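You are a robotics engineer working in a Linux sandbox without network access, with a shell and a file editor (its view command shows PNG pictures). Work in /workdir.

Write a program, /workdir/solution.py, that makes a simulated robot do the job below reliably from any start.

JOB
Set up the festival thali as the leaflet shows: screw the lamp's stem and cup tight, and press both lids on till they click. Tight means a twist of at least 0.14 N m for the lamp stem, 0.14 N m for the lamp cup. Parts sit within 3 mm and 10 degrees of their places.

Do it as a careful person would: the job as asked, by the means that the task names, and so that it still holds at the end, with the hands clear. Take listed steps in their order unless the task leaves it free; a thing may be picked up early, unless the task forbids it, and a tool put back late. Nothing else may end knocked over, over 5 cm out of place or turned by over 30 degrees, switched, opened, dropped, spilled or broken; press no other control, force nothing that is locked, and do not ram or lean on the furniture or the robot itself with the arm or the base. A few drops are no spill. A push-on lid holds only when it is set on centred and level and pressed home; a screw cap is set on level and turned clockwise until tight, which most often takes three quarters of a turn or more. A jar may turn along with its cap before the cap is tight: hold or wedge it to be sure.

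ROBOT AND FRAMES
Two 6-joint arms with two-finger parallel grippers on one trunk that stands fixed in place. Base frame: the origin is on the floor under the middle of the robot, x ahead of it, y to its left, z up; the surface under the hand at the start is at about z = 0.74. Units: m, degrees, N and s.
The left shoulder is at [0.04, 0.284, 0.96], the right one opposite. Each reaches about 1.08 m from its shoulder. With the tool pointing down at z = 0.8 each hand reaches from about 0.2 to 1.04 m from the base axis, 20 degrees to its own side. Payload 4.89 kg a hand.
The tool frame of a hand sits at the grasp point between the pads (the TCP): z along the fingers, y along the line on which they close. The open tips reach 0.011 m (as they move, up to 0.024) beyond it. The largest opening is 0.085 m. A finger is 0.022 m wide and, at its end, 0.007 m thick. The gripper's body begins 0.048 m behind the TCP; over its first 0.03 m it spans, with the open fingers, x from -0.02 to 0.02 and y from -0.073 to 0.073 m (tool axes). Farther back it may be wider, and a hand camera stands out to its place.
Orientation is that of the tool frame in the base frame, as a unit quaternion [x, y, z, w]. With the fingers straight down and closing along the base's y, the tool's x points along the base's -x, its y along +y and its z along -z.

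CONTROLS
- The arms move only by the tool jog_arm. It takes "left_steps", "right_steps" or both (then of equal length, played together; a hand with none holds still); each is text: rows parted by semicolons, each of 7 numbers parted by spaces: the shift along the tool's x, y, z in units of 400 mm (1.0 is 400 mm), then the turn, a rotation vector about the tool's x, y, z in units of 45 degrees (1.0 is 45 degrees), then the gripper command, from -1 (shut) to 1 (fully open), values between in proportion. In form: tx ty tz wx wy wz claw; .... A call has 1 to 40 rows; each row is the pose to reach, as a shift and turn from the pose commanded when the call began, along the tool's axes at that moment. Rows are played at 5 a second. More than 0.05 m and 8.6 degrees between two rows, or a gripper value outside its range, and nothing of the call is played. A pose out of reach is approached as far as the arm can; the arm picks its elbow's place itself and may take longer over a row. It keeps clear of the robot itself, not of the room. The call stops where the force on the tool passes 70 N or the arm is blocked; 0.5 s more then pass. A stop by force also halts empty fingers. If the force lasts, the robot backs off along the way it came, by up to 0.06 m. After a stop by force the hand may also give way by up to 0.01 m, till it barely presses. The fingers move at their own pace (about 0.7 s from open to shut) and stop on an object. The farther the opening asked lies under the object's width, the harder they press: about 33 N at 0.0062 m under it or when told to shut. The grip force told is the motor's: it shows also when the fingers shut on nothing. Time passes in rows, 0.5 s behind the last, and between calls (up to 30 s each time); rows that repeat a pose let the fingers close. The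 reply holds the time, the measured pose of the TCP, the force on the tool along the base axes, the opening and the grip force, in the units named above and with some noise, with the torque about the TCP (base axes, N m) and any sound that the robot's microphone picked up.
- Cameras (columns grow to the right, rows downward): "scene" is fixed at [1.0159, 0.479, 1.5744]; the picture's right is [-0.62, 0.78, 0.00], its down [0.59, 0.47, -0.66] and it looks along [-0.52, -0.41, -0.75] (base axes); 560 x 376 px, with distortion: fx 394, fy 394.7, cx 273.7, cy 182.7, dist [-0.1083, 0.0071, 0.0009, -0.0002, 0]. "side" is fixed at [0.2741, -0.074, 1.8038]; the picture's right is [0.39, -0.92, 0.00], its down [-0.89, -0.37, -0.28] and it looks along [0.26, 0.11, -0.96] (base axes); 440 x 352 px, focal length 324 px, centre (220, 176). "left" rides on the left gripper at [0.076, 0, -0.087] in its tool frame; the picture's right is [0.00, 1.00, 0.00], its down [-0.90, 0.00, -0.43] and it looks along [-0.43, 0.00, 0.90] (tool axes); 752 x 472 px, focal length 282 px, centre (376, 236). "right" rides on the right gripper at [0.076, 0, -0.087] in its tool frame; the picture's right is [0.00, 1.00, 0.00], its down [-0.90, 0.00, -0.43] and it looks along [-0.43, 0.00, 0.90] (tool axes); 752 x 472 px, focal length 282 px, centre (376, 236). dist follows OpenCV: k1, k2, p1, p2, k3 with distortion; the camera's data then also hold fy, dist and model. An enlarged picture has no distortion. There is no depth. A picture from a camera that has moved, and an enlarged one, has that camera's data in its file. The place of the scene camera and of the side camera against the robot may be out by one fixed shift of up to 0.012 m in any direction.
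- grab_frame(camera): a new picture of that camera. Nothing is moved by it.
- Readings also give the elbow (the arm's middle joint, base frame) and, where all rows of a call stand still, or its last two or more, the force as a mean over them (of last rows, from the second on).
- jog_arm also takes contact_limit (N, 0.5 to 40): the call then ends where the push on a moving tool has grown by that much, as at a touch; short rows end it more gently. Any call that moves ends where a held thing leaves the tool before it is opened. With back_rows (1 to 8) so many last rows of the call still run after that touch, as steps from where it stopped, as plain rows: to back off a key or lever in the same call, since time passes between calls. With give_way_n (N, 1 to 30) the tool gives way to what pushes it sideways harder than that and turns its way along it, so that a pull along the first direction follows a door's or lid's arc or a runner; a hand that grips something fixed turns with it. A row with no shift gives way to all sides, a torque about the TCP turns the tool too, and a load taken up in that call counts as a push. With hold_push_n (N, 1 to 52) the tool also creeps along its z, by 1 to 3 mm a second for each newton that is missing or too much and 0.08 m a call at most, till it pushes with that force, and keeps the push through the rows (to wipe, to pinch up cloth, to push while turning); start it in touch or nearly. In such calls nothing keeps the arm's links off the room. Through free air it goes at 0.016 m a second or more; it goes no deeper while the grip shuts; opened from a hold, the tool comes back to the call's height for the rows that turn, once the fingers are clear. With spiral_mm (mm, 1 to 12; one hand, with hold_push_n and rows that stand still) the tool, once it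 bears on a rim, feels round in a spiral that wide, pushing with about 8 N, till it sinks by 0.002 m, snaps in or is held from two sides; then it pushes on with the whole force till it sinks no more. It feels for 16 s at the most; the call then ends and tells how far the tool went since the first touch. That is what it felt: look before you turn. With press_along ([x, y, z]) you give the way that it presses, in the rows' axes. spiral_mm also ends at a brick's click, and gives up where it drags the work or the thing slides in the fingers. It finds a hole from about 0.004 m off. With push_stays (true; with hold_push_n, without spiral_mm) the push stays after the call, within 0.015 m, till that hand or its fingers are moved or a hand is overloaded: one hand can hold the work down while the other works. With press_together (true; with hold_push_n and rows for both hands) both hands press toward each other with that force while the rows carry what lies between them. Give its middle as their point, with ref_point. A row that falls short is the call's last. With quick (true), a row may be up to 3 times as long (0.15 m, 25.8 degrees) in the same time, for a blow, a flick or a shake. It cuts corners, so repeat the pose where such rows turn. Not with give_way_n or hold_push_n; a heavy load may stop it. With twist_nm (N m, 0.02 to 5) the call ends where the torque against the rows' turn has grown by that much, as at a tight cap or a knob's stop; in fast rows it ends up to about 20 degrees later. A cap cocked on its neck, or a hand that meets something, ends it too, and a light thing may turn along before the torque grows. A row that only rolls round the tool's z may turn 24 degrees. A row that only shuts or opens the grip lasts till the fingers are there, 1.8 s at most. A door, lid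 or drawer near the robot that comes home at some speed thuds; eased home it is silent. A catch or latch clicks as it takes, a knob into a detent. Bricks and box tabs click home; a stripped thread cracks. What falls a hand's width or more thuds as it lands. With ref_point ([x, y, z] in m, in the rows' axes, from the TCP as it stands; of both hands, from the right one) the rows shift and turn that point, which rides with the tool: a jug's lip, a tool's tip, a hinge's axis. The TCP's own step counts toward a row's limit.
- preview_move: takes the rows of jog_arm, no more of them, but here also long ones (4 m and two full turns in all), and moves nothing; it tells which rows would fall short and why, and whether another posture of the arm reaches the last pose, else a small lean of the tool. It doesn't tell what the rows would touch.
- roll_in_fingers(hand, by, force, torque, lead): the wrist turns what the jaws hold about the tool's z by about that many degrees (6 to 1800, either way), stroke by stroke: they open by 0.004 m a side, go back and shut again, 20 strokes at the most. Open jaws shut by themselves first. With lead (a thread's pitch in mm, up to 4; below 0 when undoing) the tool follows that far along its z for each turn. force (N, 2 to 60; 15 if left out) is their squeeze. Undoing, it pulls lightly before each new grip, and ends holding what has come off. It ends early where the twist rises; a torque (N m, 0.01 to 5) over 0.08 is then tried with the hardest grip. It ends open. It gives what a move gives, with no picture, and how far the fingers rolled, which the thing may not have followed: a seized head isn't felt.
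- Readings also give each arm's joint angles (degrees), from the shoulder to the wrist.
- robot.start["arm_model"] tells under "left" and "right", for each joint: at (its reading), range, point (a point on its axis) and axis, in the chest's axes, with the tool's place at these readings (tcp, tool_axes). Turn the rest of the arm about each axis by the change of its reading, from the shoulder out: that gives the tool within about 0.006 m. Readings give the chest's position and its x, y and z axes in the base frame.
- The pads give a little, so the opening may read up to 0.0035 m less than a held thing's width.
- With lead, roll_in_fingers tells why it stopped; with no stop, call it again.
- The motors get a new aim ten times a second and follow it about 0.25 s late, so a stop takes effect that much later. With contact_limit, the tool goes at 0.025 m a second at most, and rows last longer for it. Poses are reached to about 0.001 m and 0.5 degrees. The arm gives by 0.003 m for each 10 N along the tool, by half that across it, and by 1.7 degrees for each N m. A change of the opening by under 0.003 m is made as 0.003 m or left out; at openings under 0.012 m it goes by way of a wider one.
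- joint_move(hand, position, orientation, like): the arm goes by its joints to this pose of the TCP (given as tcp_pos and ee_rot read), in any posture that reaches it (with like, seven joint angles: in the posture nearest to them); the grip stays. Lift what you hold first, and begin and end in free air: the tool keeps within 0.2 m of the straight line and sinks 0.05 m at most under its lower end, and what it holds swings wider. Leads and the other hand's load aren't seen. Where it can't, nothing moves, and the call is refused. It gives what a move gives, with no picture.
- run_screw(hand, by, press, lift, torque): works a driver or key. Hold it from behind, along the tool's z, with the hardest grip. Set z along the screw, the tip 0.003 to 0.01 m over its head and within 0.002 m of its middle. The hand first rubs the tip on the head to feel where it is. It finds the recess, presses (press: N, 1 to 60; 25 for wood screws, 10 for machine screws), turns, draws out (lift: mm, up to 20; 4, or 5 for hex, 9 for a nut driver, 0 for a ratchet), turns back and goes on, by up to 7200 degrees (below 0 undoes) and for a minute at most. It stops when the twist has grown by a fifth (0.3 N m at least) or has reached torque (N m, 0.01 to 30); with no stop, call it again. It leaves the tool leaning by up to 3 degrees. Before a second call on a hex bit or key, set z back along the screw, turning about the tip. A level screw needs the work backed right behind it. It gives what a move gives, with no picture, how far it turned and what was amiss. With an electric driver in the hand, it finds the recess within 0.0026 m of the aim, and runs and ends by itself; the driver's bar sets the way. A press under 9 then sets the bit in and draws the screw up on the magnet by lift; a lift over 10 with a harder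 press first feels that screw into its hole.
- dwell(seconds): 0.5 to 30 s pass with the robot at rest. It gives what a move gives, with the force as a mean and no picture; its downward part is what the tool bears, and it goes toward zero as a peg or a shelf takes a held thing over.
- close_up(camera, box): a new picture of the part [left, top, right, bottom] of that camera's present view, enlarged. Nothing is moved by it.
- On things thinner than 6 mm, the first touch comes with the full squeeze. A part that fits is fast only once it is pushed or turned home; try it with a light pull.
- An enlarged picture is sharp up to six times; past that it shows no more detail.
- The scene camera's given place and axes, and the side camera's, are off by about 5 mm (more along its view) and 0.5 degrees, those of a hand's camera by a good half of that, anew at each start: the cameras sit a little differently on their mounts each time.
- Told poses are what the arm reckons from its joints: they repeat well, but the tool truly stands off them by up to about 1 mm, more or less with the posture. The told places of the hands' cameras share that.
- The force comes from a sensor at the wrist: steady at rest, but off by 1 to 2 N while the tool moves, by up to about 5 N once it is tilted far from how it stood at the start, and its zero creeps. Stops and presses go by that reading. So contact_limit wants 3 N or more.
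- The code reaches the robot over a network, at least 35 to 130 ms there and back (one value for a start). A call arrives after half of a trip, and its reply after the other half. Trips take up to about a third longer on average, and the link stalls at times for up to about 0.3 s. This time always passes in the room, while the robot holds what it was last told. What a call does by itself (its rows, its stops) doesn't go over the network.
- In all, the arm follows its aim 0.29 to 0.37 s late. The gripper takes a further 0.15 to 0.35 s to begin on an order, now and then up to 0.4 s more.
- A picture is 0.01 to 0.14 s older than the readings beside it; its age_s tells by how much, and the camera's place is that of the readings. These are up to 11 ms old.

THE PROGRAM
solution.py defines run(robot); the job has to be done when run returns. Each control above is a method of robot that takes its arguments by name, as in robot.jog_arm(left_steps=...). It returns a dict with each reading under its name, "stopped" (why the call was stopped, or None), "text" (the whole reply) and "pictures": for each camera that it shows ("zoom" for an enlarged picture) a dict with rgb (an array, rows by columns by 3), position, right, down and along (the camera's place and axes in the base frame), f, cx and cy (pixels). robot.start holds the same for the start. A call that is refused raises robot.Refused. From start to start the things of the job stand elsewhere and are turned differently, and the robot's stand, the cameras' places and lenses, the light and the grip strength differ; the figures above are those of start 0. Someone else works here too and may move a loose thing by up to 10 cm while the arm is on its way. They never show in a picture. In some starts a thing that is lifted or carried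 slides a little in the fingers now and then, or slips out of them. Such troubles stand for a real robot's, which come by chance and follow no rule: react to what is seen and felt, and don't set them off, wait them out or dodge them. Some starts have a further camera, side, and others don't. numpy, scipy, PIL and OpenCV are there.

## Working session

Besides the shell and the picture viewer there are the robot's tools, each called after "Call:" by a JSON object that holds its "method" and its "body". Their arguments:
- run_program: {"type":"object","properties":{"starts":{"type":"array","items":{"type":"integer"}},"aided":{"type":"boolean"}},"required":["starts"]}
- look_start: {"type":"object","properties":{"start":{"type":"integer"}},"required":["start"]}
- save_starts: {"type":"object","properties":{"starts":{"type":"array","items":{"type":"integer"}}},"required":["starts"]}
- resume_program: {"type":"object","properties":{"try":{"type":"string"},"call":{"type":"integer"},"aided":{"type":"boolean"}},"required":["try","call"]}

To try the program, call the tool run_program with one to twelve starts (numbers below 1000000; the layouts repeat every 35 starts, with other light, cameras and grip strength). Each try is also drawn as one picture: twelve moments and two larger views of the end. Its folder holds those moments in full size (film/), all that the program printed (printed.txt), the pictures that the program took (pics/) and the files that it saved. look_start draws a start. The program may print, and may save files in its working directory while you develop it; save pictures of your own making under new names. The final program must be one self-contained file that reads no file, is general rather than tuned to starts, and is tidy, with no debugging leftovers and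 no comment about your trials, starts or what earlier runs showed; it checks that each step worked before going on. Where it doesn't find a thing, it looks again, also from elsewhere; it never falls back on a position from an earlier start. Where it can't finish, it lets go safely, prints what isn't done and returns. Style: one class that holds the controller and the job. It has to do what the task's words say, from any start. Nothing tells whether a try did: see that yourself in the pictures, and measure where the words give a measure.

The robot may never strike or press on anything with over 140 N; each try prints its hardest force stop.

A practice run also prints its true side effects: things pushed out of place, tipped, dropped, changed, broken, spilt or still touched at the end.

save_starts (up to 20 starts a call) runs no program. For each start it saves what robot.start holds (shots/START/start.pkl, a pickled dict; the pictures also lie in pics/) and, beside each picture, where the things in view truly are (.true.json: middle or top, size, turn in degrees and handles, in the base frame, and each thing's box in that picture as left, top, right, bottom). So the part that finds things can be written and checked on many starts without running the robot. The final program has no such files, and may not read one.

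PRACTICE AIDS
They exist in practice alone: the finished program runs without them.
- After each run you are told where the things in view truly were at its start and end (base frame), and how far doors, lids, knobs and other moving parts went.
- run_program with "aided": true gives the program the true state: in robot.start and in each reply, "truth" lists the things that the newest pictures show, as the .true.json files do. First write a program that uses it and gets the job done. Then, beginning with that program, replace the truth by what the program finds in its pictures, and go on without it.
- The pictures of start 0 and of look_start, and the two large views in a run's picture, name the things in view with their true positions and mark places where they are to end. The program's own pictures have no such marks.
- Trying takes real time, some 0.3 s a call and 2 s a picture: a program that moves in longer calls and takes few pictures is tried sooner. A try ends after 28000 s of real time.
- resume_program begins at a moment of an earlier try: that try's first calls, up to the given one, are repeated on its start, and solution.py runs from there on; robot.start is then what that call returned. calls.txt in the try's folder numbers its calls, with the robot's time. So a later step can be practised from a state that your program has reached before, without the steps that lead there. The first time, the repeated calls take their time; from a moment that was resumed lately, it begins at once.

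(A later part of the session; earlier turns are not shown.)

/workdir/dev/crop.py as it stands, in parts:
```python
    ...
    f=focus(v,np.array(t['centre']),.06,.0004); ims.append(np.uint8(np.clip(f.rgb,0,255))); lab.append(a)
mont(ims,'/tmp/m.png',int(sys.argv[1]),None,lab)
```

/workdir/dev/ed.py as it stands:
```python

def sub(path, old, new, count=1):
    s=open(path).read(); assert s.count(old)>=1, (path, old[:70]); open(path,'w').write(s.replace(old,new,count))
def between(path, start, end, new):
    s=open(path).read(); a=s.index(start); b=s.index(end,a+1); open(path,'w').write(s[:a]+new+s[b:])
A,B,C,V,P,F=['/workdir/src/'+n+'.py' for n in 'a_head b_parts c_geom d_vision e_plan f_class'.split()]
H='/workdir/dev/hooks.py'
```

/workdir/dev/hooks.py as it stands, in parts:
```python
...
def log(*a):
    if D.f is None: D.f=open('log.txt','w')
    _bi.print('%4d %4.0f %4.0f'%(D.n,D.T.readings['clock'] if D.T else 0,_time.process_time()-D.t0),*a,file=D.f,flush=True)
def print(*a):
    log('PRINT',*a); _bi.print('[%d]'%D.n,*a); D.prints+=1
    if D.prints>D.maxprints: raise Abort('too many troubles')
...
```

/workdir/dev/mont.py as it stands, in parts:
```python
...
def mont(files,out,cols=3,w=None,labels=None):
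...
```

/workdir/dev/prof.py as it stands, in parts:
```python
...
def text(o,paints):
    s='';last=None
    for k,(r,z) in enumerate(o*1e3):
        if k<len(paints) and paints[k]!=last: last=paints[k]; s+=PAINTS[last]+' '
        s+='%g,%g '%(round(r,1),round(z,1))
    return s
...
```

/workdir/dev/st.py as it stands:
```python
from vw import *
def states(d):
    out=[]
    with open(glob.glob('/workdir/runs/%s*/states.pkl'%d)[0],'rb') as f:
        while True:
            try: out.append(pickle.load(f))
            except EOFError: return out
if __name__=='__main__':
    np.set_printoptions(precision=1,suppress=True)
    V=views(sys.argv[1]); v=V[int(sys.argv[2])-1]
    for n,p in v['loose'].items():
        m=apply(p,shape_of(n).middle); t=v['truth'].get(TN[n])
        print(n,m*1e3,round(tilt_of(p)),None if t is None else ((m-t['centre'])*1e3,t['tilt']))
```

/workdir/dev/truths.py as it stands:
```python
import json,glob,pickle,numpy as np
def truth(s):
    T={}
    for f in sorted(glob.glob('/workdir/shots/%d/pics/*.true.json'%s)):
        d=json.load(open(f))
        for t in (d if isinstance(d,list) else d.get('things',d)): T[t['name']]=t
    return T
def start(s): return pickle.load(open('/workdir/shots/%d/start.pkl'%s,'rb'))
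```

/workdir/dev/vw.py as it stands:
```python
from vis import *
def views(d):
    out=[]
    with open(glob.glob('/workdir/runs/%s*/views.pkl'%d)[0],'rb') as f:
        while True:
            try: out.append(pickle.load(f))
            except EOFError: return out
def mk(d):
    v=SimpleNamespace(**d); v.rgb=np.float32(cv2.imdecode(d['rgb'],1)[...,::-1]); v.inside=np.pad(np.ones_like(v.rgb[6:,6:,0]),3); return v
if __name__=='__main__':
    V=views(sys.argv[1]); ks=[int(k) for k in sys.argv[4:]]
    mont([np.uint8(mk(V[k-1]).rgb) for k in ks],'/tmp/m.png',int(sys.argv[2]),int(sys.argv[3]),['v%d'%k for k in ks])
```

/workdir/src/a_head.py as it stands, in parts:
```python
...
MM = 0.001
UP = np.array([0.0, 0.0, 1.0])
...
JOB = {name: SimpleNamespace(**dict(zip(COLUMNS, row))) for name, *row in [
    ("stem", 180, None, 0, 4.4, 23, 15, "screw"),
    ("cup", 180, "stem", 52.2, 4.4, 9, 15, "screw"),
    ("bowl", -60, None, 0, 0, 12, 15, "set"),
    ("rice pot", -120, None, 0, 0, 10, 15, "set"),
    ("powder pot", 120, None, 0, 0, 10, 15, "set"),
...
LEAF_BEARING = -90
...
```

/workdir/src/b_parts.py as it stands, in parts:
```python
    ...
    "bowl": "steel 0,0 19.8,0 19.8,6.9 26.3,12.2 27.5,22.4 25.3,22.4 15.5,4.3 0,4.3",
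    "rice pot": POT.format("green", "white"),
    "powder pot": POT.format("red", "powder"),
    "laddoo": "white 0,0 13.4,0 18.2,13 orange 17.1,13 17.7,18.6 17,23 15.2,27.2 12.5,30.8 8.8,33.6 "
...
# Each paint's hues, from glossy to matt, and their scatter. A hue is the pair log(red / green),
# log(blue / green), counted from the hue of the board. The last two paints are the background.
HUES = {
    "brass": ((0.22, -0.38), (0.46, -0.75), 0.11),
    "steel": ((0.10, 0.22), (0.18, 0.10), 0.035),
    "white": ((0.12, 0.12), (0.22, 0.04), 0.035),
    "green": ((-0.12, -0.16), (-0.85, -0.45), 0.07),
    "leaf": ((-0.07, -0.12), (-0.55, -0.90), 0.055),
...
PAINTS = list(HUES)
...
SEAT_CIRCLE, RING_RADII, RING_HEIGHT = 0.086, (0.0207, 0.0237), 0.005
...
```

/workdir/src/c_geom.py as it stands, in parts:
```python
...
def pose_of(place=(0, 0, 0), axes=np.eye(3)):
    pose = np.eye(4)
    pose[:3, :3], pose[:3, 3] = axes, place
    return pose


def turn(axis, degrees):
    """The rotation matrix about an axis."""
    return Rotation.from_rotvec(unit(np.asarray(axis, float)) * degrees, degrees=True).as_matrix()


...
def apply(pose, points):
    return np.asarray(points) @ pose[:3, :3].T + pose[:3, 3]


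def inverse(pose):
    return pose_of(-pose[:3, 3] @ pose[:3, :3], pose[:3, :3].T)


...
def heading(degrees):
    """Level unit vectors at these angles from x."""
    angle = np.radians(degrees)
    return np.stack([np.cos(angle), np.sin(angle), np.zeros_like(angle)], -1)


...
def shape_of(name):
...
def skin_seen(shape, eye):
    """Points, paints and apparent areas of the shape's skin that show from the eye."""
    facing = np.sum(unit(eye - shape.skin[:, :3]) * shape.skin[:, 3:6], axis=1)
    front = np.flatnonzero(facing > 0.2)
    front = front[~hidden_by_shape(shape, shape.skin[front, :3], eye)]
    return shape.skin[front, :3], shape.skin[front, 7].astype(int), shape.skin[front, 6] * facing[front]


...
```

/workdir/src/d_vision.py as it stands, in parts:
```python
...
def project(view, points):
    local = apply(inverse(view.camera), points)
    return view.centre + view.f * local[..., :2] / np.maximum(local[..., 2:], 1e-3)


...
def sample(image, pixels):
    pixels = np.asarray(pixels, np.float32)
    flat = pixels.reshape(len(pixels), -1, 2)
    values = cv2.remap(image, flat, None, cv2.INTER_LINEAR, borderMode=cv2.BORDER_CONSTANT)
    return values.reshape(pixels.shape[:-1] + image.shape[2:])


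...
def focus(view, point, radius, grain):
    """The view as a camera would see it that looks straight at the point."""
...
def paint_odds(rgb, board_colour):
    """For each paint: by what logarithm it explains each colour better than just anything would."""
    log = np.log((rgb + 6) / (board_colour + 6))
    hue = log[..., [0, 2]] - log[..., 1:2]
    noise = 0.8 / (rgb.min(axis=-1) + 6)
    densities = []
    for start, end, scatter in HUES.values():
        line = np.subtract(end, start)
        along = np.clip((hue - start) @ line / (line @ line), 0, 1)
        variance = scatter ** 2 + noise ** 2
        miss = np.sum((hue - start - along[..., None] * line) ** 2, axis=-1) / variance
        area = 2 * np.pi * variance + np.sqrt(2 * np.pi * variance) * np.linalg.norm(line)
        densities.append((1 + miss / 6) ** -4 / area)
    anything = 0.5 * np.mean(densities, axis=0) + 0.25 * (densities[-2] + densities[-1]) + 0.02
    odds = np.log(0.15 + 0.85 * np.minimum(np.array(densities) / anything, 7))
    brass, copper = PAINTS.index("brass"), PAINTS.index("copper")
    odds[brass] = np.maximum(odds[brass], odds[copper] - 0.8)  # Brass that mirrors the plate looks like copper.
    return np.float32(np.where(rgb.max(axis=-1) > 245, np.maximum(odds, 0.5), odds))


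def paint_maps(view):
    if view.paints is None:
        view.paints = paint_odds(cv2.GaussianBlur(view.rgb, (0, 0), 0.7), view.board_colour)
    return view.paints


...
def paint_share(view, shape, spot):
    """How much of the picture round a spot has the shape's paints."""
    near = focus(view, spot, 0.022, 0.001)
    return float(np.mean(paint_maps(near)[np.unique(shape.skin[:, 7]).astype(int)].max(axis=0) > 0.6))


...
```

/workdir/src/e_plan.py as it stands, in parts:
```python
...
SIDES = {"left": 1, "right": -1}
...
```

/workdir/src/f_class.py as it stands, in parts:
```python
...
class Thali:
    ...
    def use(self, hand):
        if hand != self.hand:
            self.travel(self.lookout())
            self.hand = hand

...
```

```bash
cd /workdir/dev; cat > hue.py <<'EOF'
from st import *
import matplotlib; matplotlib.use('Agg')
import matplotlib.pyplot as plt
def home(plate,n):
    j=JOB[n]; return plate@pose_of(SEAT_CIRCLE*heading(j.place)+j.foot*MM*UP,turn(UP,LEAF_BEARING))
fig,ax=plt.subplots(1,2,figsize=(13,6))
for a,items in zip(ax,[[('019_start44',162,'bell'),('019_start44',161,'bell'),('019_start37',152,'bell'),('019_start38',130,'bell'),('019_start54',130,'bell')],[('019_start54',85,'rice pot'),('019_start54',94,'powder pot'),('019_start37',107,'rice pot')]]):
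  for r,k,n in items:
    d=views(r)[k-1]; v=mk(d); p=home(d['plate'],n); sh=shape_of(n)
    pts,pa,ar=skin_seen(sh,apply(inverse(p),v.camera[:3,3])); rgb=sample(cv2.GaussianBlur(v.rgb,(0,0),1),project(v,apply(p,pts)))
    lg=np.log((rgb+6)/(v.board_colour+6)); h=lg[:,[0,2]]-lg[:,1:2]; a.scatter(*h.T,s=6)
  for n,(s,e,_) in HUES.items(): a.plot(*np.array([s,e]).T,'k'); a.text(*e,n)
plt.savefig('/tmp/m.png',dpi=80)
EOF
python3 hue.py 2>&1 | tail -3
```

```text
    import matplotlib; matplotlib.use('Agg')
    ^^^^^^^^^^^^^^^^^
ModuleNotFoundError: No module named 'matplotlib'
```

```bash
cd /workdir/dev; cat > hue.py <<'EOF'
from st import *
def home(plate,n):
    j=JOB[n]; return plate@pose_of(SEAT_CIRCLE*heading(j.place)+j.foot*MM*UP,turn(UP,LEAF_BEARING))
ims=[]
def P(h): return (int(200+h[0]*180),int(100-h[1]*220))
for items in [[('019_start44',162,'bell'),('019_start44',161,'bell'),('019_start37',152,'bell'),('019_start38',130,'bell'),('019_start54',130,'bell')],[('019_start54',85,'rice pot'),('019_start54',94,'powder pot'),('019_start37',107,'rice pot')]]:
  im=np.full((480,600,3),255,np.uint8)
  for (r,k,n),c in zip(items,[(255,0,0),(0,160,0),(0,0,255),(200,0,200),(0,180,180)]):
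    d=views(r)[k-1]; v=mk(d); p=home(d['plate'],n); sh=shape_of(n)
    pts,pa,ar=skin_seen(sh,apply(inverse(p),v.camera[:3,3])); rgb=sample(cv2.GaussianBlur(v.rgb,(0,0),1),project(v,apply(p,pts)))
    lg=np.log((rgb+6)/(v.board_colour+6)); h=lg[:,[0,2]]-lg[:,1:2]
    for x in h: cv2.circle(im,P(x),2,c,-1)
  for n,(s,e,_) in HUES.items(): cv2.line(im,P(s),P(e),(0,0,0),2); cv2.putText(im,n,P(e),0,.45,(0,0,0))
  ims.append(im)
cv2.imwrite('/tmp/m.png',np.hstack(ims)[...,::-1])
EOF
python3 hue.py 2>&1 | tail -3
```

```text
(no output)
```

View /tmp/m.png

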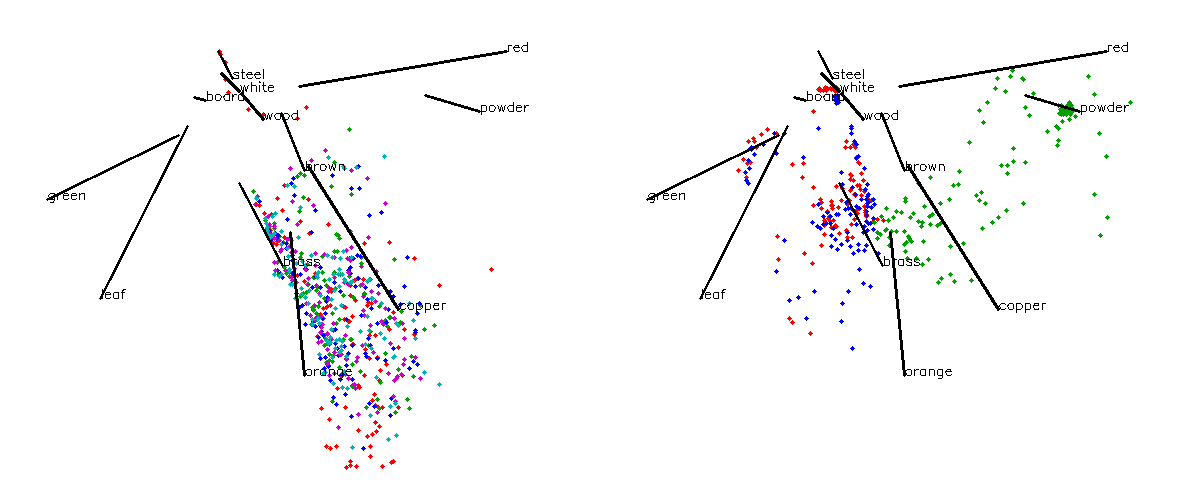

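```bash
cd /workdir/dev; python3 - <<'EOF'
from ed import *
sub(V,'''    brass, copper = PAINTS.index("brass"), PAINTS.index("copper")
    odds[brass] = np.maximum(odds[brass], odds[copper] - 0.8)  # Brass that mirrors the plate looks like copper.
''','''    odds[0] = np.maximum(odds[0], odds[1] - 0.3)
''')
sub(B,'''    "steel": ((0.10''','''    "mirroring brass": ((0.62, -0.78), (0.88, -1.35), 0.15),
    "steel": ((0.10''')
sub(B,'''counted from the hue of the board. The last two paints are the background.''','''counted from the hue of the board. The second stands in for the first where
# it mirrors the plate; the last two are the background.''')
sub(V,'''    near = focus(view, spot, 0.022, 0.001)
    return float(np.mean(paint_maps(near)[np.unique(shape.skin[:, 7]).astype(int)].max(axis=0) > 0.6))''','''    near = focus(view, spot, 0.022, 0.001)
    return float(np.mean(paint_maps(near)[np.unique(shape.skin[:, 7]).astype(int)].max(axis=0) > 0.45))''')
EOF
time python3 nul.py 019_start44 019_start54 019_start38 019_start37 019_start66 019_start48; ./lg 019_start47 171 420 | head -70
```

```text
019_start44 TRUE stem 0.62 1.69 | cup 0.58 1.73 | bowl 0.62 1.81 | rice pot 0.66 0.74 | powder pot 0.61 0.75 | laddoo 0.83 1.46 | rice lid 0.67 1.22 | powder lid 0.61 1.47 | bell 0.56 1.28 | urn 0.64 1.29 | tea light 0.72 1.37 | crown 0.65 1.76 | coconut 0.63 1.77
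   NULL cup 0.13 -0.42 | tea light 0.50 -1.90 | laddoo 0.20 -1.68 | rice lid 0.35 -1.33 | powder lid 0.27 -0.31 | crown 0.20 -1.40 | coconut 0.22 -1.80 | stem 0.07 -0.94 | bowl 0.46 -1.90 | rice pot 0.46 -1.74 | powder pot 0.29 0.13 | bell 0.51 -1.63 | urn 0.22 -1.51
019_start54 TRUE stem 0.71 1.61 | cup 0.64 1.71 | bowl 0.69 1.81 | rice pot 0.68 0.94 | powder pot 0.60 0.88 | laddoo 0.82 1.49 | rice lid 0.65 1.26 | powder lid 0.64 1.55 | bell 0.62 1.32 | urn 0.64 1.11 | tea light 0.69 1.36 | crown 0.69 1.75 | coconut 0.65 1.78
   NULL cup 0.10 -0.44 | tea light 0.56 -1.26 | laddoo 0.19 -1.68 | rice lid 0.38 -0.93 | powder lid 0.28 -0.36 | crown 0.20 -1.58 | coconut 0.25 -1.78 | stem 0.10 -0.89 | bowl 0.37 -1.50 | rice pot 0.31 -1.75 | powder pot 0.27 0.06 | bell 0.32 -1.40 | urn 0.27 -1.58
019_start38 TRUE stem 0.68 1.57 | cup 0.61 1.72 | bowl 0.64 1.78 | rice pot 0.63 0.69 | powder pot 0.63 0.81 | laddoo 0.80 1.56 | rice lid 0.66 1.24 | powder lid 0.64 1.46 | bell 0.58 1.27
   NULL cup 0.10 -0.41 | tea light 0.52 -1.35 | laddoo 0.12 -1.68 | rice lid 0.36 -1.29 | powder lid 0.30 -0.28 | stem 0.05 -1.60 | bowl 0.17 -1.42 | rice pot 0.23 -1.81 | powder pot 0.59 -0.35 | bell 0.33 -1.06 | urn 0.24 -1.06
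019_start37 TRUE stem 0.67 1.66 | cup 0.59 1.71 | bowl 0.66 1.78 | rice pot 0.66 0.55 | powder pot 0.60 0.79 | laddoo 0.85 1.59 | rice lid 0.68 1.17 | powder lid 0.64 1.47 | bell 0.62 1.24
   NULL cup 0.14 -0.40 | tea light 0.55 -1.76 | laddoo 0.26 -1.67 | rice lid 0.37 -1.34 | powder lid 0.32 -0.30 | stem 0.06 -1.78 | bowl 0.33 -1.89 | rice pot 0.22 -1.83 | powder pot 0.60 -0.56 | bell 0.29 -1.12 | urn 0.18 -1.16
019_start66 TRUE stem 0.63 1.59 | cup 0.58 1.73 | bowl 0.59 1.80 | rice pot 0.66 0.81 | powder pot 0.60 0.80 | laddoo 0.81 1.54 | rice lid 0.66 1.24 | powder lid 0.63 1.46 | bell 0.56 1.27
   NULL cup 0.09 -0.45 | tea light 0.52 -1.15 | laddoo 0.21 -1.68 | rice lid 0.40 -1.27 | powder lid 0.31 -0.23 | stem 0.06 -0.92 | bowl 0.46 -1.90 | rice pot 0.33 -1.73 | powder pot 0.29 -0.06 | bell 0.55 -1.68 | urn 0.20 -1.49
019_start48 TRUE stem 0.58 1.63 | cup 0.54 1.73 | bowl 0.58 1.79 | rice pot 0.62 0.81 | powder pot 0.64 0.89 | laddoo 0.81 1.09 | rice lid 0.69 1.25 | powder lid 0.62 1.49 | bell 0.62 1.25 | urn 0.66 1.25 | tea light 0.71 1.37 | crown 0.63 1.75
   NULL cup 0.12 -0.25 | tea light 0.50 -1.63 | laddoo 0.21 -1.67 | rice lid 0.35 -1.10 | powder lid 0.26 -0.24 | crown 0.22 -1.37 | coconut 0.22 -1.80 | stem 0.09 -0.94 | bowl 0.48 -1.90 | rice pot 0.35 -1.74 | powder pot 0.22 0.21 | bell 0.51 -1.64 | urn 0.23 -1.61
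171 plate [683.5 119.7 754.1] yaw -0.08 tilt 0.00 s0.83
171 fol stem v61 e0.69 p1.24 ev1.14 sure 3 [597.8 119.8 784.1] tilt 0 err [-0.2 -0.2 0.1] tt 0
171 rec stem v61 e0.66 p1.22 ev1.18 sure 4 [597.8 119.8 784. ] tilt 0 err [-0.2 -0.2 0. ] tt 0
171 SEATED stem [0. 0.3 0. ] tilt 0.0
171 install left cup
174 rec bowl v63 e0.53 p0.82 ev0.50 sure 6 [578.2 586. 751.8] tilt 179 err [-128.8 71. -8.2] tt 0
174 rec tea light v63 e0.81 p1.81 ev1.00 sure 6 [578.1 587.4 749.6] tilt 175 err [ 10.1 825.4 -7.4] tt 0
184 rec bowl v71 e0.45 p1.71 ev0.76 sure 6 [ 452.4 -396.3 769.3] tilt 103 err [-254.6 -911.3 9.3] tt 0
184 rec tea light v71 e0.72 p1.76 ev0.79 sure 6 [ 459.3 -395.2 760.2] tilt 102 err [-108.7 -157.2 3.2] tt 0
185 rec tea light v72 e0.37 p1.81 ev0.22 sure 6 [ 470.5 -435.6 759.9] tilt 98 err [ -97.5 -197.6 2.9] tt 0
194 rec bell v81 e0.50 p1.18 ev0.59 sure 6 [495.1 -83.6 786.3] tilt 23 err [ 0.1 -10.6 4.3] tt 20
195 rec bell v82 e0.77 p1.73 ev1.49 sure 6 [494.2 -73.5 782.3] tilt 20 err [-0.8 -0.5 0.3] tt 20
195 search_plate right cup
200 rec cup v85 e0.45 p1.32 ev0.35 sure 6 [602.9 120.7 779.4] tilt 114 err [ 24.9 -466.3 29.4] tt 0
200 rec laddoo v85 e0.68 p0.45 ev0.38 sure 6 [600.7 111.8 774.8] tilt 60 err [-153.3 222.8 7.8] tt 0
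206 rec powder pot v91 e0.47 p1.01 ev0.52 sure 6 [640.7 188.4 775.9] tilt 110 err [-162.3 406.4 10.9] tt 0
206 rec powder lid v91 e0.55 p0.55 ev0.57 sure 4 [640.8 189.7 767.4] tilt 0 err [ 66.8 -118.3 5.4] tt 0
218 rec cup v103 e0.66 p1.37 ev0.48 sure 6 [600.7 118.8 779.2] tilt 105 err [ 22.7 -468.2 29.2] tt 0
223 inspect right cup
227 fol cup v110 e0.19 p0.94 ev-0.24 UNSURE 3 [601.8 116.5 782.8] tilt 105 err [ 23.8 -470.5 32.8] tt 0
227 PRINT install cup: it is not where it was
229 install right cup
232 rec bowl v112 e0.44 p1.72 ev0.74 sure 6 [ 452.3 -395.8 769.3] tilt 102 err [-254.7 -910.8 9.3] tt 0
232 rec tea light v112 e0.71 p1.77 ev0.78 sure 6 [ 459.3 -394.7 760.2] tilt 102 err [-108.7 -156.7 3.2] tt 0
233 rec tea light v113 e0.40 p1.81 ev0.26 sure 6 [ 470.5 -436.4 759.8] tilt 98 err [ -97.5 -198.4 2.8] tt 0
240 rec coconut v120 e0.74 p0.00 ev0.22 sure 6 [ 675.4 -134.2 765.9] tilt 118 err [-36.6 221.8 -0.1] tt 0
241 rec bell v121 e0.79 p1.72 ev1.50 sure 6 [494.4 -73.2 782.3] tilt 20 err [-0.6 -0.2 0.3] tt 20
246 rec bowl v124 e0.52 p0.77 ev0.45 sure 6 [577.9 586. 752.6] tilt 178 err [-129.1 71. -7.4] tt 0
246 rec tea light v124 e0.83 p1.81 ev1.04 sure 6 [577.7 587.3 751.2] tilt 169 err [ 9.7 825.3 -5.8] tt 0
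251 search_plate left cup
256 rec cup v132 e0.48 p1.15 ev0.27 sure 6 [597.2 120.9 778.9] tilt 100 err [ 19.2 -466.1 28.9] tt 0
279 rec cup v155 e0.57 p0.77 ev0.32 sure 6 [602.8 118.8 779.4] tilt 113 err [ 24.8 -468.2 29.4] tt 0
280 inspect right cup
284 fol cup v157 e0.33 p0.87 ev-0.00 UNSURE 3 [600.8 120.6 776.2] tilt 113 err [ 22.8 -466.4 26.2] tt 0
284 PRINT install cup: it is not where it was
286 install right cup
289 rec cup v159 e0.55 p0.72 ev0.39 sure 6 [668.4 -34.8 777.3] tilt 52 err [ 90.4 -621.8 27.3] tt 0
290 rec cup v160 e0.53 p0.47 ev0.28 sure 6 [728.3 -27.6 778.2] tilt 55 err [ 150.3 -614.6 28.2] tt 0
296 rec laddoo v166 e0.81 p0.24 ev0.32 sure 6 [ 674.3 -130.7 770.8] tilt 52 err [-79.7 -19.7 3.8] tt 0
296 rec rice lid v166 e0.75 p-0.02 ev0.48 sure 4 [ 676.2 -123.7 762.1] tilt 0 err [ 28.2 -46.7 0.1] tt 0
296 rec tea light v166 e0.95 p1.81 ev0.58 sure 6 [ 676.2 -132. 769.5] tilt 68 err [108.2 106. 12.5] tt 0
297 inspect right cup
301 fol cup v169 e0.08 p-0.95 ev-1.35 UNSURE 6 [673.4 -30.9 775.1] tilt 51 err [ 95.4 -617.9 25.1] tt 0
301 PRINT install cup: it is not where it was
303 install right cup
306 rec cup v171 e0.56 p0.59 ev0.36 sure 6 [682.4 -35.5 777.3] tilt 52 err [ 104.4 -622.5 27.3] tt 0
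307 rec cup v172 e0.55 p0.61 ev0.35 sure 6 [657.3 -33.2 777.4] tilt 53 err [ 79.3 -620.2 27.4] tt 0
312 rec laddoo v177 e0.82 p0.26 ev0.34 sure 6 [ 674.3 -130.7 770.6] tilt 52 err [-79.7 -19.7 3.6] tt 0
312 rec rice lid v177 e0.75 p0.21 ev0.50 sure 4 [ 676.3 -123.9 762.1] tilt 0 err [ 28.3 -46.9 0.1] tt 0
312 rec tea light v177 e0.73 p0.64 ev0.47 sure 4 [ 676.3 -126.3 756.9] tilt 0 err [108.3 111.7 -0.1] tt 0
315 inspect right cup
319 fol cup v182 e0.17 p-0.91 ev-0.97 UNSURE 3 [678.6 -34.3 779.4] tilt 52 err [ 100.6 -621.3 29.4] tt 0
319 PRINT install cup: it is not where it was
321 install right cup
324 rec bowl v184 e0.43 p1.63 ev0.71 sure 6 [ 440. -344.5 764. ] tilt 67 err [-267. -859.5 4. ] tt 0
324 rec tea light v184 e0.72 p1.66 ev0.79 sure 6 [ 455.2 -349.4 760.4] tilt 66 err [-112.8 -111.4 3.4] tt 0
325 rec tea light v185 e0.44 p1.81 ev0.33 sure 6 [428.9 -13.8 759.1] tilt 89 err [-139.1 224.2 2.1] tt 0
341 rec cup v199 e0.78 p-1.47 ev0.15 sure 4 [577.7 586.9 749.7] tilt 0 err [-0.3 -0.1 -0.3] tt 0
341 rec laddoo v199 e0.60 p0.06 ev-0.08 sure 6 [575.6 588.9 757.9] tilt 137 err [-178.4 699.9 -9.1] tt 0
341 rec tea light v199 e0.73 p1.45 ev0.79 sure 6 [578.8 588.2 759.5] tilt 131 err [ 10.8 826.2 2.5] tt 0
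343 rec tea light v201 e0.47 p1.81 ev0.37 sure 6 [442.9 508.7 759.5] tilt 86 err [-125.1 746.7 2.5] tt 0
344 rec tea light v202 e0.46 p1.81 ev0.35 sure 6 [427.3 502.6 759.1] tilt 89 err [-140.7 740.6 2.1] tt 0
345 rec tea light v203 e0.45 p1.81 ev0.33 sure 6 [427.4 531.8 759. ] tilt 89 err [-140.6 769.8 2. ] tt 0
350 rec tea light v208 e0.45 p1.81 ev0.33 sure 6 [443. 522.9 759.4] tilt 86 err [-125. 760.9 2.4] tt 0
350 search_plate left cup
355 rec powder pot v211 e0.48 p0.97 ev0.54 sure 6 [765.6 116.5 776.1] tilt 109 err [-37.4 334.5 11.1] tt 0
357 rec cup v213 e0.43 p1.28 ev0.29 sure 6 [694.9 -10.9 782.1] tilt 99 err [ 116.9 -597.9 32.1] tt 0
361 rec powder pot v217 e0.50 p0.98 ev0.58 sure 6 [724.6 189.5 775.7] tilt 107 err [-78.4 407.5 10.7] tt 0
362 rec cup v218 e0.48 p1.15 ev0.34 sure 6 [661.5 -11.7 782.5] tilt 94 err [ 83.5 -598.7 32.5] tt 0
370 rec laddoo v226 e0.76 p0.87 ev0.53 sure 6 [597.9 115.6 773.1] tilt 73 err [-156.1 226.6 6.1] tt 0
real	0m25.096s
user	0m24.982s
sys	0m0.276s
```

```bash
cd /workdir/dev; python3 vw.py 019_start47 3 420 62 63 71 199 64 72; grep -n "inspect\|  *17[0-9] " ../runs/019_start47/log.txt | head -0; awk '$1<100' ../runs/019_start47/log.txt | grep " rec " | grep -v UNSURE | sed -E 's/  */ /g' | cut -c1-140
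```

```text
 36 57 4 rec powder pot v16 e0.53 p1.13 ev0.31 sure 6 [572.1 310.8 770. ] tilt 145 err [-230.9 528.8 5. ] true tilt 0
 36 57 4 rec powder lid v16 e0.83 p1.65 ev1.65 sure 4 [573.7 308.2 761.4] tilt 0 err [-0.3 0.2 -0.6] true tilt 0
 37 57 5 rec bowl v17 e0.52 p0.82 ev0.50 sure 6 [578.1 585.9 750.8] tilt 179 err [-128.9 70.9 -9.2] true tilt 0
 37 57 5 rec tea light v17 e0.81 p1.81 ev1.00 sure 6 [577.5 587.4 750.7] tilt 168 err [ 9.5 825.4 -6.3] true tilt 0
 38 57 6 rec bowl v18 e0.85 p1.81 ev2.63 sure 4 [706.6 515.3 759.9] tilt 0 err [-0.4 0.3 -0.1] true tilt 0
 38 57 6 rec tea light v18 e0.43 p1.81 ev0.39 sure 6 [700.9 520.5 767.6] tilt 131 err [132.9 758.5 10.6] true tilt 0
 39 57 7 rec rice pot v19 e0.71 p1.43 ev1.54 sure 4 [663.7 376.3 764.7] tilt 0 err [-0.3 0.3 -0.3] true tilt 0
 40 57 10 rec crown v20 e0.74 p1.76 ev1.75 sure 6 [498.7 499.6 763.3] tilt 33 err [ 1.7 -2.4 0.3] true tilt 33
 43 57 14 rec stem v23 e0.70 p1.07 ev1.07 sure 6 [592.7 395.1 763.3] tilt 100 err [-0.3 0.1 -0.7] true tilt 99
 50 73 17 rec powder pot v28 e0.76 p1.33 ev1.60 sure 4 [ 801.4 -217.5 764.5] tilt 0 err [-1.6 0.5 -0.5] true tilt 0
 50 73 17 rec powder lid v28 e0.60 p-0.10 ev0.00 sure 6 [ 813.7 -215.6 761.5] tilt 127 err [ 239.7 -523.6 -0.5] true tilt 0
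 51 73 19 rec laddoo v29 e0.63 p1.32 ev0.68 sure 6 [506.9 -81.6 768.8] tilt 50 err [-247.1 29.4 1.8] true tilt 0
 51 73 20 rec bell v29 e0.79 p1.72 ev1.53 sure 6 [494. -73.1 781.5] tilt 20 err [-1. -0.1 -0.5] true tilt 20
 52 73 20 rec coconut v30 e0.93 p1.81 ev1.46 sure 4 [ 711.1 -355.7 765.6] tilt 0 err [-0.9 0.3 -0.4] true tilt 0
 53 73 20 rec rice pot v31 e0.69 p1.20 ev0.69 sure 6 [643.7 -86. 767. ] tilt 167 err [ -20.3 -462. 2. ] true tilt 0
 53 73 21 rec rice lid v31 e0.84 p1.50 ev1.61 sure 4 [646.6 -77. 761.3] tilt 0 err [-1.4 0. -0.7] true tilt 0
 54 73 22 rec urn v32 e0.70 p1.65 ev2.20 sure 4 [ 675.8 -147.9 777.4] tilt 0 err [-1.2 0.1 -0.6] true tilt 0
 55 73 24 rec laddoo v33 e0.89 p1.39 ev1.19 sure 4 [ 752.7 -110.5 766.2] tilt 0 err [-1.3 0.5 -0.8] true tilt 0
 56 73 26 rec laddoo v34 e0.51 p1.58 ev0.33 sure 6 [ 565.7 -238.8 766.1] tilt 155 err [-188.3 -127.8 -0.9] true tilt 0
 56 73 26 rec tea light v34 e0.93 p1.81 ev1.62 sure 4 [ 567.1 -237.8 756.4] tilt 0 err [-0.9 0.2 -0.6] true tilt 0
 57 73 26 rec bowl v35 e0.44 p1.73 ev0.74 sure 6 [ 451.8 -396.2 768.5] tilt 103 err [-255.2 -911.2 8.5] true tilt 0
 57 73 27 rec tea light v35 e0.70 p1.76 ev0.78 sure 6 [ 458.8 -395.1 759.3] tilt 102 err [-109.2 -157.1 2.3] true tilt 0
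 58 73 29 rec bell v36 e0.78 p1.71 ev1.52 sure 6 [494. -73.1 781.5] tilt 20 err [-1. -0.1 -0.5] true tilt 20
 59 73 30 rec tea light v37 e0.39 p1.81 ev0.25 sure 6 [ 469.8 -436.6 759. ] tilt 98 err [ -98.2 -198.6 2. ] true tilt 0
 67 91 32 rec bowl v43 e0.53 p0.88 ev0.54 sure 6 [578.5 585.9 750.9] tilt 179 err [-128.5 70.9 -9.1] true tilt 0
 67 91 32 rec tea light v43 e0.82 p1.81 ev1.03 sure 6 [577.7 587.4 750.2] tilt 170 err [ 9.7 825.4 -6.8] true tilt 0
 76 100 34 rec stem v50 e0.68 p1.41 ev1.21 sure 6 [592.9 395.3 764.1] tilt 100 err [-0.1 0.3 0.1] true tilt 99
```

View /tmp/m.png

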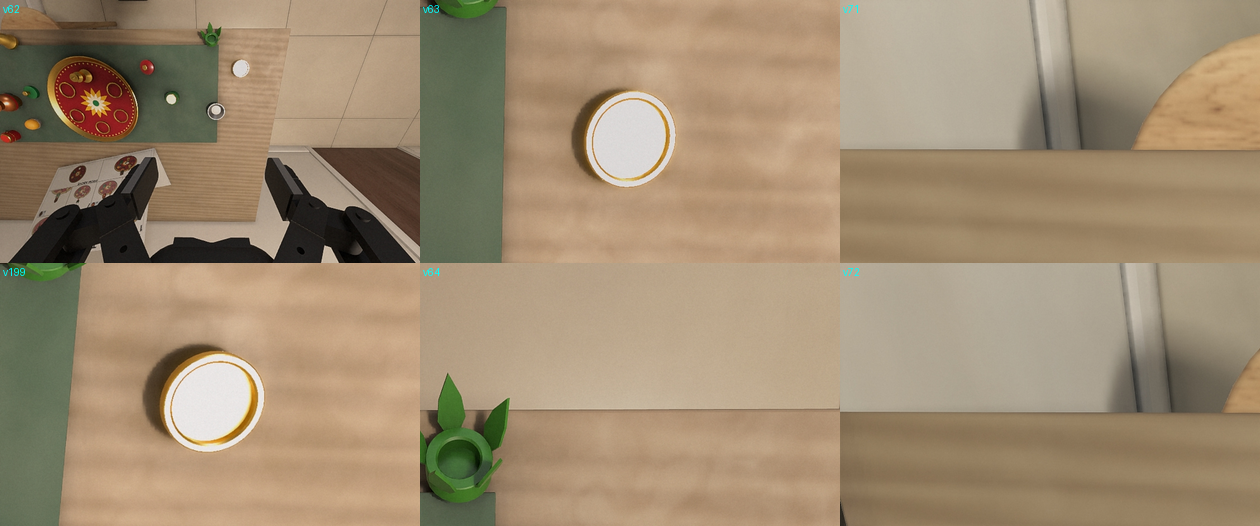

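```bash
cd /workdir/dev; cat > t.py <<'EOF'
from st import *
np.set_printoptions(precision=2,suppress=True)
for r in '44 69 37 38 48 54 66 47'.split():
    V=views('019_start'+r)
    for h in SIDES:
        mx=[];bc=None
        for d in V[:140:2]:
            if d['hand']==h:
                v=mk(d); b=cv2.GaussianBlur(v.rgb,(0,0),1.5); i=np.unravel_index(b.min(2).argmax(),b.shape[:2]); mx.append(b[i]); bc=d['board_colour'] if d['board_colour'] is not None else bc
        mx=np.array(mx); o=np.argsort(-mx.min(1)); print(r,h,'board',bc,'top',mx[o[0]].round(),mx[o[3]].round(),mx[o[len(o)//2]].round())
v=mk(views('019_start47')[62]); print(v.rgb[245,376],v.board_colour)
EOF
python3 t.py; ./lg 019_start69 495 560 | head -40; ls ../runs/019_start69 ../runs/019_start69/film
```

```text
44 left board [ 97.36 106.36  83.63] top [255. 255. 255.] [255. 255. 255.] [237. 236. 236.]
44 right board [79.   90.78 72.16] top [253. 253. 252.] [251. 252. 251.] [222. 227. 228.]
69 left board [116.57 135.09 113.57] top [255. 255. 255.] [255. 255. 255.] [255. 255. 255.]
69 right board [77.16 90.83 75.24] top [255. 255. 254.] [254. 255. 249.] [242. 246. 217.]
37 left board [91.2  99.91 81.24] top [255. 255. 255.] [255. 255. 255.] [254. 252. 230.]
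37 right board [64.13 73.1  59.55] top [228. 230. 234.] [215. 215. 221.] [219. 210. 187.]
38 left board [90.46 98.25 78.07] top [255. 255. 255.] [255. 255. 255.] [253. 253. 238.]
38 right board [78.37 86.15 69.45] top [255. 255. 255.] [254. 254. 253.] [206. 186. 172.]
48 left board [89.21 96.19 74.51] top [255. 255. 255.] [255. 255. 255.] [253. 252. 227.]
48 right board [88.4  97.67 76.59] top [255. 255. 255.] [253. 254. 253.] [248. 247. 242.]
54 left board [100.52 108.    83.68] top [255. 255. 255.] [255. 255. 255.] [254. 254. 253.]
54 right board [88.88 99.77 81.47] top [254. 254. 254.] [254. 254. 251.] [234. 241. 240.]
66 left board [ 95.52 104.24  82.37] top [255. 255. 255.] [255. 255. 255.] [254. 254. 244.]
66 right board [82.5  86.73 67.05] top [254. 254. 252.] [253. 246. 239.] [254. 236. 198.]
47 left board [88.99 97.36 77.  ] top [227. 224. 223.] [220. 217. 216.] [202. 199. 198.]
47 right board [81.95 95.93 76.95] top [255. 255. 255.] [254. 254. 247.] [240. 244. 224.]
[221. 217. 216.] [88.99 97.36 77.  ]
495 plate [583.7 119.9 753.9] yaw -0.23 tilt 0.00 s0.71
495 fol powder lid v141 e0.71 p1.35 ev1.09 sure 6 [541. 194. 793.] tilt 0 err [ 0. -1. -0.] tt 0
495 rec powder lid v141 e0.67 p1.40 ev1.16 sure 4 [541. 193.9 793. ] tilt 0 err [-0. -1.1 -0. ] tt 0
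495 SEATED powder lid [ 0.6 -0.1 0. ] tilt 0.4
495 install left bell
498 inspect right bell
502 rec bell v144 e0.73 p1.79 ev1.51 sure 6 [ 490.5 -343.7 754. ] tilt 100 err [-0.5 -0.7 1. ] tt 101
502 grip None
502 grip lean 30 slope 0.00 w 30.5 open 49 twist -119 phi 70 rest 10
503 jog {} [ 489.8 -344.6 828. ] F [0.5, 1.6, 1.2] w 0.0483 0.0 | the arm was blocked (forearm on something outside); the co | stops so far: 1 / the arm was blocked (fore
503 PRINT install bell: the arm was blocked (forearm on something outside); the commanded pose is now the measured one
504 jog {} [ 486.8 -333.9 835.2] F [1.3, 0.8, 0.7] w 0.0483 0.0 | the arm was blocked (forearm on something outside); the com | hardest press of base, trunk or arm so far
504 PRINT letting go: the arm was blocked (forearm on something outside); the commanded pose is now the measured one
504 install right bell
505 jog {} [ 523.3 -261.2 1169.9] F [-0.3, 0.3, 0.0] w 0.0852 0.0 | | hardest press of base, trunk or arm so far: 66 N / stops so far: 2
506 inspect right bell
507 jog {} [ 490.4 -344.1 855.8] F [0.0, 1.1, 1.4] w 0.0852 0.1 | | hardest press of base, trunk or arm so far: 66 N / stops so far: 2
509 jog {} [ 490.3 -342.2 855.8] F [-0.1, 0.0, 0.8] w 0.0852 0.0 | | hardest press of base, trunk or arm so far: 66 N / stops so far: 2
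510 rec bell v147 e0.72 p1.79 ev1.44 sure 6 [ 490.4 -343.7 754.1] tilt 101 err [-0.6 -0.7 1.1] tt 101
510 grip None
510 grip lean 31 slope 0.00 w 30.5 open 49 twist -120 phi 70 rest 10
511 jog {} [ 491. -346.4 827.5] F [0.8, 1.3, 1.5] w 0.0483 0.1 | | hardest press of base, trunk or arm so far: 66 N / stops so far: 2
512 jog {} [ 492.9 -331.2 826.5] F [1.0, 1.3, 1.3] w 0.0483 0.0 | the arm was blocked (forearm on something outside); the com | hardest press of base, trunk or arm so far
512 PRINT install bell: the arm was blocked (forearm on something outside); the commanded pose is now the measured one
513 jog {} [ 493. -337.6 840. ] F [0.3, 1.3, 0.7] w 0.0483 0.0 | | hardest press of base, trunk or arm so far: 77 N / stops so far: 3
514 jog {} [ 492.9 -340.8 846.8] F [0.4, 1.3, 0.8] w 0.0483 0.0 | the arm was blocked; the commanded pose is now the measured | hardest press of base, trunk or arm so far
514 PRINT letting go: the arm was blocked; the commanded pose is now the measured one
514 install right bell
515 jog {} [ 653.5 -360.5 1169.7] F [-0.2, 0.4, 0.6] w 0.0852 0.1 | | hardest press of base, trunk or arm so far: 77 N / stops so far: 4
516 inspect right bell
517 jog {} [ 490.1 -344.1 855.8] F [-0.1, 0.8, 1.2] w 0.0852 0.0 | | hardest press of base, trunk or arm so far: 77 N / stops so far: 4
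519 jog {} [ 490.7 -343. 854.7] F [-0.4, -0.3, 1.1] w 0.0852 0.1 | | hardest press of base, trunk or arm so far: 77 N / stops so far: 4
520 rec bell v150 e0.70 p1.78 ev1.40 sure 6 [ 490.4 -343.9 754.1] tilt 100 err [-0.6 -0.9 1.1] tt 101
520 grip None
520 grip lean 30 slope 0.00 w 30.5 open 49 twist -119 phi 70 rest 10
521 jog {} [ 490.5 -346.4 827. ] F [0.7, 0.6, 1.2] w 0.0483 0.1 | | hardest press of base, trunk or arm so far: 77 N / stops so far: 4
522 jog {} [ 491. -331.5 825.4] F [0.4, 0.6, 0.6] w 0.0483 0.1 | the arm was blocked (forearm on something outside); the com | hardest press of base, trunk or arm so far:
522 PRINT install bell: the arm was blocked (forearm on something outside); the commanded pose is now the measured one
523 jog {} [ 490.9 -338. 838.5] F [0.7, 1.6, 0.4] w 0.0483 0.0 | | hardest press of base, trunk or arm so far: 79 N / stops so far: 5
524 jog {} [ 491.4 -341.2 845.3] F [0.9, 1.3, 1.2] w 0.0483 0.1 | the arm was blocked; the commanded pose is now the measured | hardest press of base, trunk or arm so far
../runs/019_start69:
calls.txt
film
film.png
log.txt
pics
printed.txt
solution.py
states.pkl
views.pkl

../runs/019_start69/film:
00_0s.png
01_38s.png
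02_74s.png
03_99s.png
04_148s.png
05_213s.png
06_304s.png
07_422s.png
08_579s.png
09_685s.png
10_803s.png
11_892s.png
```

```bash
cd /workdir/dev; sed -n 503,505p ../runs/019_start69/calls.txt | cut -c1-900; python3 - <<'EOF'
from truths import *
import json
s=start(34); print(s['arm_model']['right']); print(s['pictures'].keys())
for k,p in s['pictures'].items(): print(k,p['position'])
EOF
python3 - <<'EOF'
import cv2,numpy as np
a=cv2.imread('/workdir/runs/019_start69/film/11_892s.png'); b=cv2.imread('/workdir/shots/34/pics/000_scene.png')
print(a.shape,b.shape)
h=480; r=lambda i:cv2.resize(i,(int(i.shape[1]*h/i.shape[0]),h))
cv2.imwrite('/tmp/m.png',np.hstack([r(a),r(b)]))
EOF
```

```text
503 827.4 s jog_arm
504 829.6 s jog_arm
505 833.7 s jog_arm
{'at': [-3.43, -11.7, 0.0, 111.85, 100.17, 89.98, -3.45], 'range': [[-170.0, 170.0], [-95.0, 112.0], [0.0, 0.0], [2.0, 164.0], [-66.0, 273.0], [-170.0, 170.0], [-175.0, 175.0]], 'point': [[0.06, -0.42, 0.0], [0.0683, -0.2823, 0.0], [0.0683, -0.2823, 0.0], [-0.0256, -0.4079, 0.4162], [0.3595, -0.431, 0.3471], [0.3672, -0.3042, 0.3471], [0.467, -0.3102, 0.2472]], 'axis': [[0.0, 0.0, 1.0], [0.0599, 0.9982, 0.0], [0.0, 0.0, 0.0], [0.0599, 0.9982, 0.0], [-0.0599, -0.9982, 0.0], [-0.9982, 0.0599, -0.0005], [0.0005, 0.0003, -1.0]], 'slides': [False, False, False, False, False, False, False], 'tcp': [0.4671, -0.3101, 0.1051], 'tool_axes': [[-1.0, -0.0002, -0.0005], [-0.0002, 1.0, 0.0003], [0.0005, 0.0003, -1.0]]}
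dict_keys(['scene', 'right', 'left', 'side'])
scene [0.1692 0.7624 1.5499]
right [ 0.3905 -0.3104  1.1511]
left [0.559  0.2323 1.1432]
side [0.1887 0.0816 1.8306]
(400, 640, 3) (376, 560, 3)
```

View /tmp/m.png

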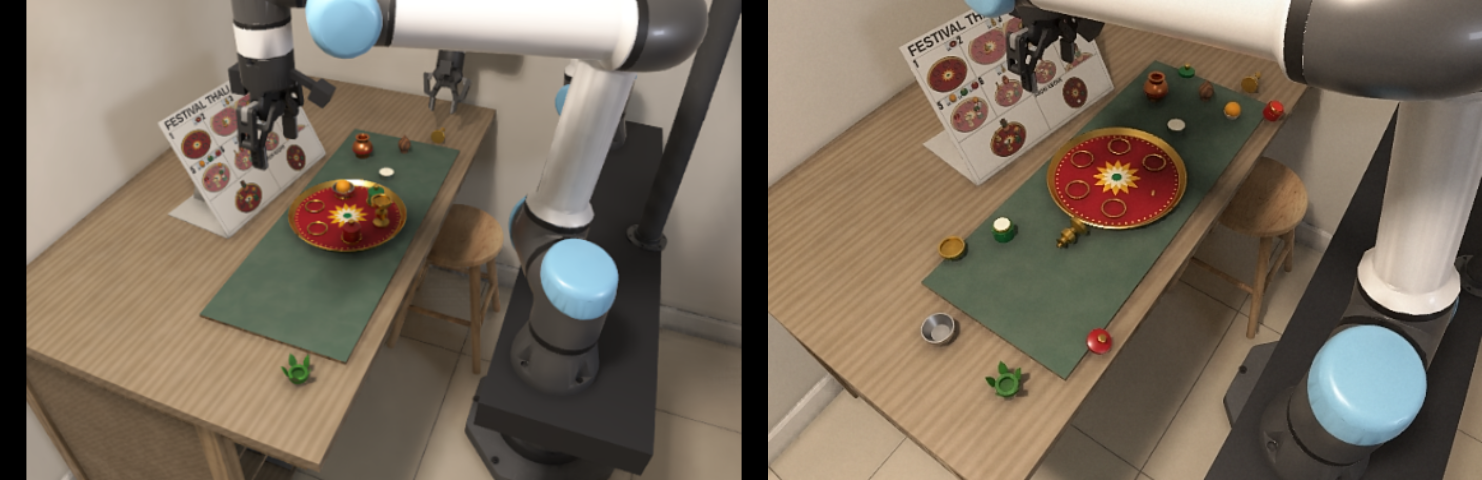

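```bash
cd /workdir/dev; cat > t.py <<'EOF'
from st import *
ims=[];lab=[]
for r in '44 69 37 38 48 54 66 47'.split():
    V=views('019_start'+r); d=[d for d in V if d['hand']=='right' and d['f']<300 and d['easel'] is not None][0]; v=mk(d); b=d['board'][:3,3]
    x,y=np.meshgrid(np.arange(.55,-.45,-.0025),np.arange(-.3,-1.0,-.0025),indexing='ij')
    im=np.uint8(sample(v.rgb,project(v,np.stack([x+b[0],y+b[1],x*0+.74],-1))))
    for t in (.6,.7,.8): cv2.line(im,(int((t-.3)/.0025),0),(int((t-.3)/.0025),400),(255,0,0),1)
    ims.append(im); lab.append('%s %.3f %.3f'%(r,*b[:2]))
mont(ims,'/tmp/m.png',4,None,lab)
EOF
python3 t.py
```

```text
(no output)
```

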